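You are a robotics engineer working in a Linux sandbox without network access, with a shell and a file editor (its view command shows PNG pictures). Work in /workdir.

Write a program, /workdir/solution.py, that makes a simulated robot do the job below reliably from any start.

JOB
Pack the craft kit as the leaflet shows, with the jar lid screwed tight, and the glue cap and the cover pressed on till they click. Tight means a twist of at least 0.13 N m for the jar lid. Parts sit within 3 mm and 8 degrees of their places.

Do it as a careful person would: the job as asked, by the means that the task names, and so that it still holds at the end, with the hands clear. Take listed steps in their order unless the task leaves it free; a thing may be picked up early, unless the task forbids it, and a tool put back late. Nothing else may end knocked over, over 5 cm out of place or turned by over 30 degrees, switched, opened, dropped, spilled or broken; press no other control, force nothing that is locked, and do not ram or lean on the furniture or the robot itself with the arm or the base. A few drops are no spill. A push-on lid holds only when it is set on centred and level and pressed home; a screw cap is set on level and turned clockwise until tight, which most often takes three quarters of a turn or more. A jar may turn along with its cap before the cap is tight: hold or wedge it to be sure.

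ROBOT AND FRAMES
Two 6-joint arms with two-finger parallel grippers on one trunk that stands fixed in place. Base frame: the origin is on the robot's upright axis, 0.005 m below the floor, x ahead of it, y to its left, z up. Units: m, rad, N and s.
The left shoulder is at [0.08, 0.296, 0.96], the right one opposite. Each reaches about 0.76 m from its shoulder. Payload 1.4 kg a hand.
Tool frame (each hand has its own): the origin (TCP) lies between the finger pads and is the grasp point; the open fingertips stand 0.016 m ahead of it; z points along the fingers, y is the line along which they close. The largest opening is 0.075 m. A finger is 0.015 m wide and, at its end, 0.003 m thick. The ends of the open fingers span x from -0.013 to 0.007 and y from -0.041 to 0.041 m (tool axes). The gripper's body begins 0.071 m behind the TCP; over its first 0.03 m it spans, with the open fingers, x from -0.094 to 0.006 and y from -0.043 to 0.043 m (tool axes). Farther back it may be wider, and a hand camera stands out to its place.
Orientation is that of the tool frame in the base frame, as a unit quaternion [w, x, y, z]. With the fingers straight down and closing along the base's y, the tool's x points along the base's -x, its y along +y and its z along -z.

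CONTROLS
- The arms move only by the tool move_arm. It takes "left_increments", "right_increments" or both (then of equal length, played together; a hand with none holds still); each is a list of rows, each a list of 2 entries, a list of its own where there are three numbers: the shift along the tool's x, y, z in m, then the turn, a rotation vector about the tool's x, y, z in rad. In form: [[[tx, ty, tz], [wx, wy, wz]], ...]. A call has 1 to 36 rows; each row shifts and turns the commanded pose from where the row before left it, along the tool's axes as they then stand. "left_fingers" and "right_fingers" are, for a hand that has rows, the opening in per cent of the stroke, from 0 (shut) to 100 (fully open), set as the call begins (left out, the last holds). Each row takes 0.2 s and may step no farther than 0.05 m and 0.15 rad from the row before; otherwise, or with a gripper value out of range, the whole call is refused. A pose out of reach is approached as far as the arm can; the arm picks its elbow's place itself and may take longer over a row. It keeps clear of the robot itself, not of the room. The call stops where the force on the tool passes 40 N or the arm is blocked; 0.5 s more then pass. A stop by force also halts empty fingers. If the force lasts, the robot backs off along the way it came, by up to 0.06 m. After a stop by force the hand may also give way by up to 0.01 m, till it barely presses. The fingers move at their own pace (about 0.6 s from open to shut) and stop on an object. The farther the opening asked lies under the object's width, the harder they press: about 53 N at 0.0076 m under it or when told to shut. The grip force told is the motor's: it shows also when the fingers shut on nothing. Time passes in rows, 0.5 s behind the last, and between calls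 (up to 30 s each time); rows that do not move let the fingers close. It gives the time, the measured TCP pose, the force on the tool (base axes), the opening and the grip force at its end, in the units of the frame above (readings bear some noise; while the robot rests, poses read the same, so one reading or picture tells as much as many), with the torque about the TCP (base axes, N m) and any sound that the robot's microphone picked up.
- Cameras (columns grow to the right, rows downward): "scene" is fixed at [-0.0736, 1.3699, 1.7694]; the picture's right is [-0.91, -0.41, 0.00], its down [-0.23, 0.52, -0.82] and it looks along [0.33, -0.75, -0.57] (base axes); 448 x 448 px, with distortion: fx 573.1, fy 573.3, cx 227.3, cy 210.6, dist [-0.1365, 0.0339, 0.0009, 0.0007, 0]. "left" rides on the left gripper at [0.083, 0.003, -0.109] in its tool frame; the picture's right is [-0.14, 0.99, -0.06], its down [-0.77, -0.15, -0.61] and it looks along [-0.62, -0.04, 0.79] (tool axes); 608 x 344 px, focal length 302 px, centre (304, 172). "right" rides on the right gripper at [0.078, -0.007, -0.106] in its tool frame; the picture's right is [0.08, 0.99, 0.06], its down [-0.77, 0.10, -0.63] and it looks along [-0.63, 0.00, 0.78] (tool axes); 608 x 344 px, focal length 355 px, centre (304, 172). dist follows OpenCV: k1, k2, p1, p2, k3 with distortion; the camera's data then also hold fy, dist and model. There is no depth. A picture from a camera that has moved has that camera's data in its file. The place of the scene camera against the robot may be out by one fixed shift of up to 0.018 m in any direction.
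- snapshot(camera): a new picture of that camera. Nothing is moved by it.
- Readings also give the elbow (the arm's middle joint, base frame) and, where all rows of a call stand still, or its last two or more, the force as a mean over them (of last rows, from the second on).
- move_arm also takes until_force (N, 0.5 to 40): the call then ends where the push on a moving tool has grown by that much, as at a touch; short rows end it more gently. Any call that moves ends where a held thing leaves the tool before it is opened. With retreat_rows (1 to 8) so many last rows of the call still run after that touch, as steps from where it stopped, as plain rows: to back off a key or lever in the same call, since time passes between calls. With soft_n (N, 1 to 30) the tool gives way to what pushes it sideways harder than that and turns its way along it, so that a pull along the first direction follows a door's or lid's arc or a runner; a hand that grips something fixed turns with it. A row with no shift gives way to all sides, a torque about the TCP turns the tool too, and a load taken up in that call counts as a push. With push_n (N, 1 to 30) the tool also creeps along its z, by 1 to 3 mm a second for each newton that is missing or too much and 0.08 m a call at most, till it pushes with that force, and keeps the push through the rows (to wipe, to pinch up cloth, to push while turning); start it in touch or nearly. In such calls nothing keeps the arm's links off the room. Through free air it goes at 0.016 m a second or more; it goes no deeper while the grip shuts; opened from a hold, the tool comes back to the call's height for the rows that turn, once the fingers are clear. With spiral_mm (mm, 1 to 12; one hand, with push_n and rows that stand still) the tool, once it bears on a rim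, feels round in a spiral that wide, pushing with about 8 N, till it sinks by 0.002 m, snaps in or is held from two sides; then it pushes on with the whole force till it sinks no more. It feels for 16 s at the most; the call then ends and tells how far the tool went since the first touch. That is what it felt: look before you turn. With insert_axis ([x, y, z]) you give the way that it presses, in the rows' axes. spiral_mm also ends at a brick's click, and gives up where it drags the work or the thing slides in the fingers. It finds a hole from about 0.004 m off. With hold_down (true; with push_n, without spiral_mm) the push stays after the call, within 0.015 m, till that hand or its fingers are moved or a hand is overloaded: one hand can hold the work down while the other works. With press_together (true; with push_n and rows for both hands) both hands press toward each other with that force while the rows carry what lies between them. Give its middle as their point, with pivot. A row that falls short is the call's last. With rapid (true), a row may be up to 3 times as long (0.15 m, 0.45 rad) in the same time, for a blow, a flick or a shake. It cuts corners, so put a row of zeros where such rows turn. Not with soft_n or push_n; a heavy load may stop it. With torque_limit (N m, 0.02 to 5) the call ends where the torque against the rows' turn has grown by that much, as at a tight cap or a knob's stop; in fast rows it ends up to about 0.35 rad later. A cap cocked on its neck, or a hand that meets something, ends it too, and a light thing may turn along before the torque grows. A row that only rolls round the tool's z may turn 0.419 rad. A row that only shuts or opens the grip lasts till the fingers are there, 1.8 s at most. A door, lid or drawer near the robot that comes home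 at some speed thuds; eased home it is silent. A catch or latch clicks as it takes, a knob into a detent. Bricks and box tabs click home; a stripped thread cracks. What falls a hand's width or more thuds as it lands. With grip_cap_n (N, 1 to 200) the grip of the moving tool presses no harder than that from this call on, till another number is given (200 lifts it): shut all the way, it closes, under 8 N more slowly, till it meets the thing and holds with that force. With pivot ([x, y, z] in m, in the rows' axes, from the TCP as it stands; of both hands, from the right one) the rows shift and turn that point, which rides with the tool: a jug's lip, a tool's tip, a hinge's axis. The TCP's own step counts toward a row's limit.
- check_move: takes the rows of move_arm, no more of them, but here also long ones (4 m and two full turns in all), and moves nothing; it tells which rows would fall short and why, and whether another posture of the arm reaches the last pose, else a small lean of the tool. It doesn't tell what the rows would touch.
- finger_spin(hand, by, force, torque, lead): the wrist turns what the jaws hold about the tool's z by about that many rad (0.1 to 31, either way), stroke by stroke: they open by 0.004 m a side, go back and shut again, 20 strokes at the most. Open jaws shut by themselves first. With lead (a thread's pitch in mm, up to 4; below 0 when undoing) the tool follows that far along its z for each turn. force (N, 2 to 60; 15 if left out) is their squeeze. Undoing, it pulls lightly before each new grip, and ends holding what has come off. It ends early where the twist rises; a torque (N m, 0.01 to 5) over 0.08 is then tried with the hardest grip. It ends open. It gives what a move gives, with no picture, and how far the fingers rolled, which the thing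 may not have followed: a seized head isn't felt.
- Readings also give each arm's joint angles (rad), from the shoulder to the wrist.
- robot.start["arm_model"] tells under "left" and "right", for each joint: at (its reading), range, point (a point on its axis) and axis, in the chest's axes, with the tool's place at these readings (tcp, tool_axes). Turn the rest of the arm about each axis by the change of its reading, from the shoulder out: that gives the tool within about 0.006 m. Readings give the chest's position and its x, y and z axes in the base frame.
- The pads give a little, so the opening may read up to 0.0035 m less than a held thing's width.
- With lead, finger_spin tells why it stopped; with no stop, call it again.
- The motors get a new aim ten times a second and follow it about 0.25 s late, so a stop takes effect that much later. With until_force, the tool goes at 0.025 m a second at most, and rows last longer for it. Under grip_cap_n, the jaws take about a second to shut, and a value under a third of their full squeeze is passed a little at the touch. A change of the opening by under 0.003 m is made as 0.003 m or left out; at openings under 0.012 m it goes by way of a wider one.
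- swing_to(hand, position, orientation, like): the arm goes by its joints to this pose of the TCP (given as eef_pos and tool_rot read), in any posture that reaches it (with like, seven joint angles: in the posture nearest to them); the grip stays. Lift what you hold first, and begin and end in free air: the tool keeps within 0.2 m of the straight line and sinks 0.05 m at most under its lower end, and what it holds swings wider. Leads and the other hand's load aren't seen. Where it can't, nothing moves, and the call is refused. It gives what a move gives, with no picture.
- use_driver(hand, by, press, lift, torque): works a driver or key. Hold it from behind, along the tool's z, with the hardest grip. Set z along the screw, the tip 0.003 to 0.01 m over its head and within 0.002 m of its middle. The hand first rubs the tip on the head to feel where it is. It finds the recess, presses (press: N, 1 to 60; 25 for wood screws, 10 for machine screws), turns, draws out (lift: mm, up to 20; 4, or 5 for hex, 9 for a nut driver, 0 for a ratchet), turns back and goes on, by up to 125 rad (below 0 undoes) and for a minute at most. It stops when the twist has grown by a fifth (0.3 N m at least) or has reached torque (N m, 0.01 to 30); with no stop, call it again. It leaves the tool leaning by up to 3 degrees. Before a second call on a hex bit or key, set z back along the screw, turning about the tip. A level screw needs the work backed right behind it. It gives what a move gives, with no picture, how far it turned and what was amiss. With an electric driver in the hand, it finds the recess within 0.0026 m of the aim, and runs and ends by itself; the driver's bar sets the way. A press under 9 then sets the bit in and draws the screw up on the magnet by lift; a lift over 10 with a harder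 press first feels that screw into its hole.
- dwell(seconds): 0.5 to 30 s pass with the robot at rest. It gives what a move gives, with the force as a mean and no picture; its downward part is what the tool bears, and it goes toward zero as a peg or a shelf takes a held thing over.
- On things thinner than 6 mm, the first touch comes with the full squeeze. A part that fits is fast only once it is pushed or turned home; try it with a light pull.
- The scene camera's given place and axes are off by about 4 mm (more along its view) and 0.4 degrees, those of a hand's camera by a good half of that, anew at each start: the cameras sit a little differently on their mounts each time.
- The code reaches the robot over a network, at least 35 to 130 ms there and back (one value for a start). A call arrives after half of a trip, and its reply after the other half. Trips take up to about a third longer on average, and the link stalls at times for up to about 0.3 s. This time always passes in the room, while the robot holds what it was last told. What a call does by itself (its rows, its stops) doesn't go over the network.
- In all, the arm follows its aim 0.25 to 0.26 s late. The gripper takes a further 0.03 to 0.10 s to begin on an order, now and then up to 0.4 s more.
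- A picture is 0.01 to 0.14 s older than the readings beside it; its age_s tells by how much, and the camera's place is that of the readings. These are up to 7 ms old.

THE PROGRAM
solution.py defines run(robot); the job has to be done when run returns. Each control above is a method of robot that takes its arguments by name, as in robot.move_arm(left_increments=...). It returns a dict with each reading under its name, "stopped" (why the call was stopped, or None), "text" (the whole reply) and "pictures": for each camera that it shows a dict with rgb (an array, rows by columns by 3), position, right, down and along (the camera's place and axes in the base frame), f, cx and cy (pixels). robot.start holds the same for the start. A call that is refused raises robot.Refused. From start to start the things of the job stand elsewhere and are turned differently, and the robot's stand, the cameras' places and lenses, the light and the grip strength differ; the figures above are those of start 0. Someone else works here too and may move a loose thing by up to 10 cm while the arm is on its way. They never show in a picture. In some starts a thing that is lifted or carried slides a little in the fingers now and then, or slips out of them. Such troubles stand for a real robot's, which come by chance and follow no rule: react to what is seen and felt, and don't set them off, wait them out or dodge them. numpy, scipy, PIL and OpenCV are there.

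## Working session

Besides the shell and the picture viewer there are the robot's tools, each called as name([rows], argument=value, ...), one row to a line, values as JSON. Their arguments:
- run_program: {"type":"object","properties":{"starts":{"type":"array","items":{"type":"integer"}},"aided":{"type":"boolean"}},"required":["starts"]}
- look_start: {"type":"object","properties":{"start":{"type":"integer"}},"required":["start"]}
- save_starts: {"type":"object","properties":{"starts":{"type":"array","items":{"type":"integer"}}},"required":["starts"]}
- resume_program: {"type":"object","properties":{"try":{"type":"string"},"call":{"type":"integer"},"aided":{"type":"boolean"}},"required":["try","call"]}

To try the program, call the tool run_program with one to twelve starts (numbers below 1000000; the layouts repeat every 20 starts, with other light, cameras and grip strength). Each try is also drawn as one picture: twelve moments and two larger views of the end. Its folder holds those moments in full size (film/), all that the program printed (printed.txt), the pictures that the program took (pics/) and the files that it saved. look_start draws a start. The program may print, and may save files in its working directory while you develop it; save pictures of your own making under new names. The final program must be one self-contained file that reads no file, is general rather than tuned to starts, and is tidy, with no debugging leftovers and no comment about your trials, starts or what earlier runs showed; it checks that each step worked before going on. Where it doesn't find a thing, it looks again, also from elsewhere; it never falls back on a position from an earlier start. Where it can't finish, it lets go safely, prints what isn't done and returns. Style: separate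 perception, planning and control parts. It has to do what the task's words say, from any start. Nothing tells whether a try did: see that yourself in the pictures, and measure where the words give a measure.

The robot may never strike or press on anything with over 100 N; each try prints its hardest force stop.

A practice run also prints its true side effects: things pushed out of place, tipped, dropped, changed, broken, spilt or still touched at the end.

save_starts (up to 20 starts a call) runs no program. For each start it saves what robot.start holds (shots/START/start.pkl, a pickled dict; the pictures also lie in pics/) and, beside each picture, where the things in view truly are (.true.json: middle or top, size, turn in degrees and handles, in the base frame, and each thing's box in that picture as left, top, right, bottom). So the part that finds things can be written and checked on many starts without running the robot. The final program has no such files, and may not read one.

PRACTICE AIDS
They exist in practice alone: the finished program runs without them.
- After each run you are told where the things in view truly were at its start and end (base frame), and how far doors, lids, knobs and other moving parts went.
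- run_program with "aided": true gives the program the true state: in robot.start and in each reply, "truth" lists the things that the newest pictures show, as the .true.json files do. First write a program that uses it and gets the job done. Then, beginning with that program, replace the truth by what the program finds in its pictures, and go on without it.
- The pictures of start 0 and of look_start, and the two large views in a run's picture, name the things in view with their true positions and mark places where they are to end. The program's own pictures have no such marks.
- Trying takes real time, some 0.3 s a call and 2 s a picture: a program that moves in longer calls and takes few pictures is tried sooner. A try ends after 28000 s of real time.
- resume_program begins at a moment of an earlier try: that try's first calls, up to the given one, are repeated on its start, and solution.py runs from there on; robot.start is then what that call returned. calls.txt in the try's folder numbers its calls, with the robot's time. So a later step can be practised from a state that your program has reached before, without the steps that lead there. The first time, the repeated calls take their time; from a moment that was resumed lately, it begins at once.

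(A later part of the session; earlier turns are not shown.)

```bash
cd /workdir && wc -l src/*.py && cat src/s6_control.py
```

```text
   168 src/s0_common.py
   141 src/s1_shapes.py
   161 src/s1b_kit.py
   195 src/s2_track.py
   117 src/s3_calib.py
   398 src/s4_find.py
   544 src/s5_plan.py
   541 src/s6_control.py
  2265 total
# ======================================================================================
# Control
# ======================================================================================

STILL = [[0, 0, 0], [0, 0, 0]]
DEAD_BAND = np.array([0.0003, 0.0025, 0.0009, 0.0026, 0.0034, 0.0037])  # how far each joint trails its aim
TOUCH, GUARD_FORCE = 9, 22  # N
HARDEST_GRIP = 200  # N
TIGHT = 0.14  # N m
TIGHTENING = [(34, 0.17), (35, 0.16), (36, 0.15), (36, TIGHT)]  # push (N) and twist (N m), as the jar keeps slipping
SCREWING = (2.5, 22)  # rad; a lid that binds sooner, or still doesn't after that, hasn't caught the thread
MOST_STEPS = 30  # for each part


class Setback(Exception):
    """A step didn't work out. weight is how many further steps that uses up."""

    def __init__(self, reason, weight=2):
        super().__init__(reason)
        self.weight = weight


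class Arms:
    """Motions of the two arms, in calibrated poses."""

    def __init__(self, robot, calibration):
        self.robot, self.calibration, self.readings = robot, calibration, robot.start
        self.slack = {hand: np.zeros(6) for hand in HANDS}
        self.push, self.clicked = 0.0, False

    def joints(self, hand):
        return backward(hand, tool_reading(self.readings, hand))

    def tool(self, hand):
        return self.calibration.tool_at(hand, self.joints(hand))

    def opening(self, hand):
        return self.readings[hand + "_opening"]

    def load(self, hand):
        """How hard the tool presses down. Along a stretched arm, the force read is mostly the joints' friction."""
        joints, force = self.joints(hand), np.array(self.readings[hand + "_wrist_force"])
        shoulder, _, wrist, _ = forward(hand, joints)[1]
        along = (wrist - shoulder) / norm((wrist - shoulder)[:2])
        return force[2] - (joints[2] < 0.8) * along[2] * (force[:2] @ along[:2])

    def look(self, hand):
        return self.calibration.place(View(self.robot.snapshot(camera=hand)["pictures"][hand], self.readings, hand))

    def play(self, hand, rows, opening=None, **options):
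        if opening is not None:
            options[hand + "_fingers"] = float(np.clip(100 * opening / FULL_OPENING, 0, 100))
        for k in range(0, len(rows), 36):
            try:
                self.readings = self.robot.move_arm(**{hand + "_increments": rows[k:k + 36]}, **options)
            except self.robot.Refused as refusal:
                raise Setback(f"refused: {refusal}") from refusal
            self.clicked |= bool(re.search("^heard.*(snap|click)", self.readings["text"], re.MULTILINE))
            if self.readings["stopped"]:
                raise Setback(self.readings["stopped"])

    def squeeze(self, hand, force):
        self.play(hand, [STILL] * 3, 0, grip_cap_n=force)

    def _aim(self, hand, aims, rest, **options):
        steps = [inverse(a) @ b for a, b in itertools.pairwise(forward(hand, aims)[0])]
        self.play(hand, [[s[:3, 3].tolist(), rotvec(s).tolist()] for s in steps] + [STILL] * rest, **options)

    def follow(self, hand, path, pace=0.04, swing=0.135, rest=1, **options):
        """Runs through the postures at up to pace metres and swing radians a row, easing in and out."""
        path = np.vstack([np.linspace(a, b, 4) for a, b in itertools.pairwise(path)])
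        twists = np.array([twist_between(a, b) for a, b in itertools.pairwise(forward(hand, path)[0])])
        gone = np.r_[0, np.cumsum(np.maximum(norm(twists[:, :3]) / pace, norm(twists[:, 3:]) / swing) + 1e-9)]
        speeds = np.r_[0.3, 0.7, np.ones(int(gone[-1]) - 1), 0.7, 0.3] if gone[-1] > 1 else np.ones(1)
        stops = np.r_[0, np.cumsum(speeds)] * gone[-1] / speeds.sum()
        path = np.stack([np.interp(stops, gone, column) for column in path.T], -1)
        aims = [path[0] + self.slack[hand]]
        for before, joints in itertools.pairwise(path):
            self.slack[hand] = np.clip(self.slack[hand] + 4 * (joints - before), -DEAD_BAND, DEAD_BAND)
            aims.append(joints + self.slack[hand])
        self._aim(hand, aims + self.push * give(hand, path), rest, **options)

    def straight(self, hand, *targets, pace=0.015, **options):
        poses = [nudged(a, t * twist_between(a, b)) for a, b in itertools.pairwise([self.tool(hand), *targets])
                 for t in np.linspace(0, 1, 6)]
        path = self.calibration.joints_for(hand, np.array(poses))
        self.follow(hand, [self.joints(hand), *limited(path[1:] + self.joints(hand) - path[0])], pace, **options)

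    def lift(self, hand, height, **options):
        self.straight(hand, shifted(self.tool(hand), UP * height), **options)

    def reach(self, hand, target, tolerance, **options):
        """Goes straight to a pose in free air and makes up for what the soft joints leave."""
        nearest = self.calibration.tool_at(hand, limited(self.calibration.joints_for(hand, target)))
        if norm((nearest - target)[:3, 3]) > 0.005:
            raise Setback("the arm doesn't reach")
        for gain in (1, 0.8, 0.7, 0.6):
            self.straight(hand, nudged(self.tool(hand), gain * twist_between(self.tool(hand), target)), **options)
            miss = twist_between(self.tool(hand), target)
            if norm(miss[:3] * [1, 1, 0.6]) < tolerance and norm(miss[3:]) < 12 * tolerance:
                return
            if self.load(hand) > TOUCH:
                break
        if norm(miss[:3]) > 0.005:
            raise Setback("the hand doesn't get to its place")

    def turn(self, hand, centre, angle, **options):
        """Turns about the upright through a point of the tool; returns whether a torque limit ended that, and where."""
        start, stopped = self.tool(hand), False
        axis = frame(apply(start, centre))
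        try:
            self.straight(hand, *(axis @ upright(0, 0, 0, share * angle) @ inverse(axis) @ start
                                  for share in np.linspace(0.1, 1, 10)), swing=0.1, **options)
        except Setback as stop:
            if "torque grew" not in str(stop):
                raise
            stopped = True
        return stopped, yaw_of(self.tool(hand) @ inverse(start))

    def bear(self, hand, force):
        """Presses straight down with this force on what the tool touches, or nearly touches."""
        for _ in range(11):
            joints, change = self.joints(hand), np.clip(force - self.load(hand), -12, 7)
            if abs(change) < 2:
                break
            self._aim(hand, joints + np.outer(self.load(hand) + np.linspace(0, change, 3), give(hand, joints)), 3)
        self.push = force

    def ease(self, hand):
        if self.load(hand) > 5:
            self.bear(hand, 2.5)
        self.push = 0.0


class Packer:
    """Carries the leaflet's steps out."""

    def __init__(self, robot):
        self.scene = Scene()
        self.calibration, self.space = self.scene.calibration, Space(self.scene)
        self.planner, self.arms = Planner(self.scene, self.space), Arms(robot, self.calibration)
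        self.working, self.given_up = None, set()
        self.screwed = 0.0

    # ---- getting about and looking

    def travel(self, hand, joints, opening=None, pace=0.045):
        if self.working not in (None, hand):
            self.park()
        scene, self.working = self.scene, hand
        load = scene.hull(scene.held, scene.in_hand) if scene.held else np.zeros((0, 3))
        path, short = self.space.route(hand, self.arms.joints(hand), limited(joints),
                                       self.arms.opening(hand) if opening is None else opening, load)
        if short > 0.02:
            raise Setback("no clear way")
        self.arms.follow(hand, path, pace, rest=2, opening=opening)

    def park(self):
        if self.working:
            self.travel(self.working, parked(self.working), 0.02)
        self.working = None

    def begin(self):
        """Parks the arms and measures the fingertips, against another background if they don't show well."""
        for hand in HANDS:
            views = [self.arms.look(hand)]
            for roll in (0, 0.7, -0.7):
                self.arms.follow(hand, [self.arms.joints(hand), parked(hand, roll)], rest=2)
                views.append(self.arms.look(hand))
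                if self.calibration.see_fingers(views):
                    break
            if roll:
                self.arms.follow(hand, [self.arms.joints(hand), parked(hand)])

    def look_from(self, hand, joints):
        self.travel(hand, joints, 0.003)
        return self.arms.look(hand)

    def observe(self, hand):
        """Looks, and returns the poses of the base and the loose parts that show."""
        view = self.arms.look(hand)
        base = self.scene.observe_base(view)
        return {BASE: None if base is None else level(base), **self.scene.observe_loose(view)}

    def survey(self):
        """Looks all over the table for the base and the missing parts; from the second time on, for fallen ones too."""
        scene = self.scene
        views = [self.look_from(hand, joints) for hand, joints in self.planner.lookouts()]
        self.calibration.see_table(views)
        if not scene.base_found:
            scene.find_base(views)
        if not scene.base_found:
            raise Setback("the base doesn't show", 6)
        missing = scene.missing()
        fallen = [stance for stance in FALLEN if stance.stances[0] in missing and self.planner.rounds > 1]
        scene.find_parts([self.calibration.place(view) for view in views], missing + fallen)
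        self.space.learn()

    def search(self, part):
        """Looks for a part round where it was last."""
        place, views = self.scene.lost[part], []
        for hand, joints in self.planner.lookouts_on(place):
            views.append(self.look_from(hand, joints))
            base = self.scene.observe_base(views[-1])
            if base is not None and part not in FASTENED and self.scene.observe_seated(views[-1], part, base):
                return
            if len(views) > 1:
                self.scene.find_parts(views, part.stances, around(place))
            if self.scene.stance(part):
                return

    def inspect(self, parts):
        """Makes sure that these parts sit in their seats."""
        scene, doubts = self.scene, dict.fromkeys(parts, 0)
        for hand, joints in self.planner.lookouts_on(self.calibration.base[:3, 3]):
            view = self.look_from(hand, joints)
            base = scene.observe_base(view)
            for part in list(doubts) if base is not None else ():
                verdict = scene.observe_seated(view, part, base)
                doubts[part] += verdict is False
                if verdict:
                    del doubts[part]
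            if not doubts:
                return
        wrong = [part for part, count in doubts.items() if count > 1]
        for part in wrong:
            scene.lose(part, scene.seat(part))
        if wrong:
            raise Setback(f"the {wrong[0].name} isn't in its seat")

    # ---- taking and leaving

    def locate(self, move):
        """Looks at the part that the hand is near, and returns its pose if all is still about as planned."""
        before, seen = dict(self.scene.loose), self.observe(move.hand)
        if move.part in self.scene.seated and seen[BASE] is not None:
            seen[move.part] = self.scene.seat(move.part, seen[BASE])
        if seen.get(move.part) is None:
            self.scene.lose(move.part, move.start)
            raise Setback(f"the {move.part.name} isn't where it was")
        pose = turned_like(move.part, seen[move.part], move.start)
        change = twist_between(move.start, pose)
        if norm(change[:3]) > 0.012 or norm(change[3:]) > 0.15:
            raise Setback(f"the {move.part.name} has moved")
        for other, at in before.items():
            if other not in self.scene.loose or norm((self.scene.loose[other] - at)[:3, 3]) > 0.025:
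                raise Setback(f"the {other.name} has moved", 0)
        return pose

    def holds(self, move):
        """Whether anything is between the shut fingers; a part that has slid may hang by its neck."""
        return 0.005 < self.arms.opening(move.hand) < move.hold.width * self.scene.size + 0.006

    def grip(self, move):
        """Shuts the fingers on the part and returns its pose."""
        hand, arms = move.hand, self.arms
        standoff = self.planner.standoff(move.part, move.hold, move.start @ move.grasp)
        self.travel(hand, self.calibration.joints_for(hand, shifted(move.start @ move.grasp, standoff)),
                    self.planner.opening(move.hold))
        arms.reach(hand, shifted(self.locate(move) @ move.grasp, standoff - 0.008 * unit(standoff)), 0.0015)
        pose = self.locate(move)
        self.shut_on(move, pose)
        return pose

    def shut_on(self, move, pose):
        self.arms.reach(move.hand, pose @ move.grasp, 0.0012, pace=0.005, rest=2, until_force=GUARD_FORCE)
        self.arms.squeeze(move.hand, move.part.squeeze)
        if abs(self.arms.opening(move.hand) + 0.001 - move.hold.width * self.scene.size) > 0.0045:
            raise Setback(f"the fingers missed the {move.part.name}")

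    def take(self, move):
        """Grips the part, once more if the first grip is seen to be too far off for seating it, and lifts it."""
        scene, arms, hand = self.scene, self.arms, move.hand
        pose = self.grip(move)
        scene.observe_grip(arms.look(hand), move.part, pose, move.grasp)
        if move.kind == "seat" and norm((inverse(scene.in_hand) - move.grasp)[:3, 3] * [0.5, 0.5, 1]) > 0.0018:
            pose = arms.tool(hand) @ scene.in_hand
            arms.play(hand, [STILL] * 2, self.planner.opening(move.hold))
            self.shut_on(move, pose)
            scene.observe_grip(arms.look(hand), move.part, pose, move.grasp)
        arms.lift(hand, 0.025, pace=0.008, rest=2)
        scene.observe_held(arms.look(hand))

    def carry(self, move, height):
        """Brings the held part over its goal."""
        tool = shifted(self.planner.placing(move), UP * height)
        self.travel(move.hand, self.calibration.joints_for(move.hand, tool), pace=0.03)
        if not self.holds(move):
            raise Setback(f"the {move.part.name} has slipped out")

    def let_go(self, move):
        arms, hand = self.arms, move.hand
        arms.ease(hand)
        self.scene.held = None
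        arms.play(hand, [STILL] * 2, self.planner.opening(move.hold) - 0.006 * (move.kind == "seat"))
        tool, stance = arms.tool(hand), self.scene.stance(move.part) or move.part
        arms.straight(hand, shifted(tool, self.planner.standoff(stance, move.hold, tool)), pace=0.008, rest=2)

    def set_down(self, move):
        arms, scene = self.arms, self.scene
        self.carry(move, 0.025)
        view = arms.look(move.hand)
        scene.observe_base(view)
        scene.observe_held(view)
        tool = self.planner.placing(move)
        arms.reach(move.hand, shifted(tool, UP * 0.006), 0.0015, pace=0.005, until_force=GUARD_FORCE)
        if arms.load(move.hand) < TOUCH:
            arms.straight(move.hand, shifted(tool, UP * -0.002), pace=0.003)
        scene.leave(move.part, move.goal)
        self.let_go(move)
        self.observe(move.hand)

    # ---- the kinds of move

    def relay(self, move):
        """Carries a part to a resting place."""
        self.take(move)
        self.set_down(move)

    def slide(self, move):
        """Grips the base and draws it over the table."""
        arms, hand, lift = self.arms, move.hand, UP * 0.002
        self.grip(move)
        try:
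            arms.straight(hand, shifted(arms.tool(hand), lift), shifted(move.goal @ move.grasp, lift), pace=0.008)
        finally:
            self.calibration.loosen_base(0.01, arms.tool(hand) @ inverse(move.grasp))
        self.let_go(move)
        self.observe(hand)

    def drag(self, move):
        """Draws a thing that can't be gripped where it is with the closed fingertips."""
        scene, arms, hand = self.scene, self.arms, move.hand
        self.travel(hand, self.calibration.joints_for(hand, shifted(move.start @ move.grasp, UP * 0.025)), 0.0)
        tool, pull = self.locate(move) @ move.grasp, (move.goal - move.start)[:3, 3]
        arms.reach(hand, shifted(tool, UP * 0.003), 0.0015, pace=0.005)
        arms.bear(hand, 5)
        arms.straight(hand, shifted(arms.tool(hand), pull), pace=0.005)
        arms.ease(hand)
        arms.lift(hand, 0.04, pace=0.01, rest=2)
        scene.lose(move.part, move.goal)
        if move.part is not BASE:
            self.search(move.part)
            if (scene.loose.get(move.part, move.goal) - move.start)[:3, 3] @ unit(pull) < 0.006:
                raise Setback(f"the {move.part.name} didn't come along", 0)

    def seat(self, move):
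        """Takes a part and puts it in its place in the kit."""
        part, scene = move.part, self.scene
        self.take(move)
        self.insert(move)
        scene.seated[part] = scene.place(part)
        if part in (CAP, COVER):
            scene.fast.add(part)
        self.screwed = 0.0
        self.let_go(move)
        if part not in scene.fast:
            self.confirm(move)

    def screw(self, move):
        """One clockwise stroke on the lid.

        Once the lid binds, the hand bears down to hold the jar still. It has to meet the full twist twice, and then
        turns on a little.
        """
        arms, hand, pose = self.arms, move.hand, self.grip(move)
        centre, left = (inverse(arms.tool(hand)) @ pose)[:3, 3] * [1, 0, 1], -yaw_of(inverse(move.start) @ move.goal)
        hard, tight = TIGHTENING[int(np.clip((self.screwed - 10) / 2, 0, len(TIGHTENING) - 1))]
        arms.squeeze(hand, HARDEST_GRIP)
        stops = 0
        for push, twist, most in ((14, 0.05, left), (hard, tight, left), (hard, TIGHT, 0.6), (hard, 0.22, 0.7)):
            arms.bear(hand, push)
            stopped, gone = arms.turn(hand, centre, -min(left, most), torque_limit=twist)
            stops, left, self.screwed = stops + stopped, left + gone, self.screwed - gone
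            if not stopped or left < 0.6:
                break
        arms.ease(hand)
        if stops > 2 and self.screwed < SCREWING[0] or self.screwed > SCREWING[1]:
            arms.bear(hand, 14)
            arms.turn(hand, centre, -yaw_of(inverse(move.start) @ move.goal) - left + 0.3)
            arms.ease(hand)
            self.scene.unseat(LID, self.scene.seat(LID))
            raise Setback("the lid hasn't caught the thread")
        if stops > 2 and self.scene.fingertips_over(arms.look(hand), LID) > -0.0015:
            self.scene.fast.add(LID)
        self.let_go(move)
        self.confirm(move)

    # ---- putting a part into its seat

    def gauge(self, move, sunk=False):
        """Looks at the held part and its seat; returns the tool, the part and the seat as they appear."""
        scene, view = self.scene, self.arms.look(move.hand)
        base = scene.observe_base(view)
        rim_merges = move.part is COVER and (view.tool @ scene.in_hand)[2, 3] < self.calibration.table + 0.04
        if base is None or not (rim_merges or scene.observe_held(view, sunk) or sunk):
            raise Setback(f"lost sight of the {move.part.name} or its seat")
        pose = view.tool @ scene.in_hand
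        seat = turned_like(move.part, scene.seat(move.part, base), pose)
        if norm((seat - move.goal)[:3, 3]) > 0.02:
            raise Setback("the base has moved")
        return view.tool, pose, seat

    def line_up(self, move, offset, tolerance):
        """Corrects by sight till the part hangs level at this offset from its seat; returns the tool pose for that."""
        for attempt in range(7):
            tool, pose, seat = self.gauge(move)
            target, rim = shifted(seat, offset), move.part.shape.rim * self.scene.size
            aim, misses = target @ inverse(pose) @ tool, apply(target, rim) - apply(pose, rim)
            if norm(misses * [1, 1, 0.45]).max() < tolerance * (1 + 0.15 * attempt):
                return aim
            self.arms.reach(move.hand, aim, tolerance, pace=0.005, until_force=GUARD_FORCE)
        raise Setback(f"the {move.part.name} can't be lined up")

    def sink(self, move, aim, height):
        """Lowers the tool to aim; returns whether the part is felt and seen to reach this height over its seat."""
        arms, hand, size = self.arms, move.hand, self.scene.size
        above = shifted(aim, UP * ((arms.tool(hand) - aim)[2, 3] - 0.0015))
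        arms.straight(hand, above, shifted(aim, UP * -0.002), pace=0.003, rest=2)
        felt, entry = (arms.tool(hand) - aim)[2, 3], min(move.part.entry, 12) * size
        self.calibration.loosen_base(0.001)
        _, pose, seat = self.gauge(move, sunk=True)
        seen = apply(inverse(seat) @ pose, move.part.shape.rim * size)[:, 2] - height
        if move.part is SPOOL and not height:
            return seen.mean() < entry  # halfway down its post, it slides the rest when it is let go
        on_the_rim = seen.mean() > (0.75 * (entry - height) - felt if move.part is LID else entry / 2)
        return felt < 0.0025 and seen.max() < 0.63 * entry and np.ptp(seen) < 0.46 * entry and not on_the_rim

    def insert(self, move):
        """Lowers the part into its seat. Further attempts aim off along the line of sight, the least sure direction."""
        part, hand, arms = move.part, move.hand, self.arms
        entry, rest = part.entry * self.scene.size, {LID: 0.0045, CAP: 0.0015, COVER: 0.002}.get(part, 0)
        hover, stages = entry + 0.003, (entry - 0.003, rest) if part is SPOOL else (rest,)
        self.carry(move, 0.075 if part is COVER else entry + 0.02)
        for aside in (0, 0, 0.0015, -0.0015):
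            if part is COVER:
                self.line_up(move, UP * 0.072, 0.003)
            ahead = unit(np.cross(arms.tool(hand)[:3, 1], UP))
            aim = self.line_up(move, UP * hover + aside * ahead, 0.0011 if part is COVER else 0.0008)
            sunk = all(self.sink(move, shifted(aim, UP * (height - hover)), height) for height in stages)
            if sunk and (part not in (CAP, COVER) or self.press_home(move)):
                return
            arms.ease(hand)
            arms.lift(hand, (aim - arms.tool(hand))[2, 3] + 0.003, pace=0.006)
        raise Setback(f"the {part.name} doesn't go in")

    def press_home(self, move):
        """Presses harder and harder till there is a click; returns whether there was one."""
        for force in (6, 12, 18, 24, 29, 33):
            if not self.arms.clicked:
                if force > 0.6 * move.part.squeeze:
                    self.arms.squeeze(move.hand, force / 0.6)
                self.arms.bear(move.hand, force)
        return self.arms.clicked

    def confirm(self, move):
        """Looks whether the part that was just let go sits right, from other sides too if that is in doubt."""
        view = self.arms.look(move.hand)
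        base = self.scene.observe_base(view)
        if base is None or not self.scene.observe_seated(view, move.part, base):
            if move.part in self.scene.loose:
                raise Setback(f"the {move.part.name} sits askew")
            self.inspect([move.part])

    # ---- the job

    def execute(self, move):
        self.arms.clicked = False
        try:
            getattr(self, move.kind)(move)
        except Setback:
            self.planner.failures.append((move.hand, (move.goal if self.scene.held else move.start) @ move.grasp))
            self.recover(move)
            if touched := [part for part in (move.part, CARRIER.get(move.part)) if part in self.scene.seated]:
                self.inspect(touched)
            raise

    def recover(self, move):
        """Leaves the hand empty and raised; a part that it still holds goes back to where it was taken."""
        scene, arms, hand = self.scene, self.arms, move.hand
        arms.ease(hand)
        if scene.held and self.holds(move):
            try:
                arms.lift(hand, 0.07 if move.part is COVER else 0.03, pace=0.008)
                return self.set_down(move._replace(kind="relay", goal=move.start))
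            except Setback as setback:
                print(setback)
        if scene.held:
            scene.lose(move.part, arms.tool(hand))
        if self.working == hand:
            arms.play(hand, [STILL] * 2, self.planner.opening(move.hold) if move.hold else 0)
            arms.lift(hand, 0.04, pace=0.01)

    def step(self, part):
        """Does the next thing that this part needs."""
        scene = self.scene
        if scene.base_found:
            for other in scene.missing():
                if other in scene.lost and (other is part or other not in self.given_up):
                    self.search(other)
        for _ in range(2):
            if not scene.base_found or part in scene.missing() or set(scene.missing()) - self.given_up:
                self.survey()
        self.given_up = set(scene.missing())
        if part in self.given_up:
            raise Setback(f"the {part.name} doesn't show", 12)
        if part not in scene.undone():
            return
        move = self.planner.next_move(part)
        if not move:
            self.survey()
            raise Setback(f"no way to get at the {part.name}", 10)
        if part is COVER and move.kind == "seat":
            self.inspect([other for other in scene.seated if other not in CARRIER.values()])
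        self.execute(move)

    def pack(self):
        """Works through the leaflet. When a part has used half of its steps up, the base is looked for anew."""
        self.begin()
        budget, doubted = dict.fromkeys(PARTS, MOST_STEPS), set()
        while (part := next(iter(self.scene.undone()), None)) and budget[part] > 0:
            if budget[part] < MOST_STEPS / 2 and part not in doubted:
                doubted.add(part)
                self.scene.base_found = False
            try:
                budget[part] -= 1
                self.step(part)
            except Setback as setback:
                budget[part] -= setback.weight
                print(setback)
        self.park()


def run(robot):
    packer = Packer(robot)
    try:
        packer.pack()
    except Setback as setback:
        print(setback)
    undone = packer.scene.undone()
    print("Not done: " + ", ".join(part.name for part in undone) if undone else "The kit is packed.")
```

```bash
cd /workdir && cat dev/build.py && cat dev/summ && ls runs 2>/dev/null | tail -5; ls
```

```text
import glob,sys
s=''.join(open(f).read() for f in sorted(glob.glob('/workdir/src/s*.py')))
if len(sys.argv)<2 or sys.argv[1]!='final':
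    for f in ['hooks']+sys.argv[1:]: s+=f"\nexec(compile(open('/workdir/dev/{f}.py').read(),'{f}','exec'))\n"
open('/workdir/solution.py','w').write(s)
#!/bin/bash
# summ RUN: one block per start
for d in /workdir/runs/$1_start*; do echo "== $(basename $d) moves $(grep -c ^MOVE $d/log.txt) gauges $(grep -c gauge $d/log.txt) sunk $(grep -c gaugeS $d/log.txt)"; grep -nE "SETB|CRASH|END|DOUBT|!#" $d/log.txt | grep -vE "torque grew|heard: snap|hardest at [0-9]+ N$|DOUBT.* None " | cut -c1-${W:-200}; done
064_start282
064_start283
064_start284
064_start285
064_start286
dev
pics
runs
shots
solution.py
src
start0
v
```

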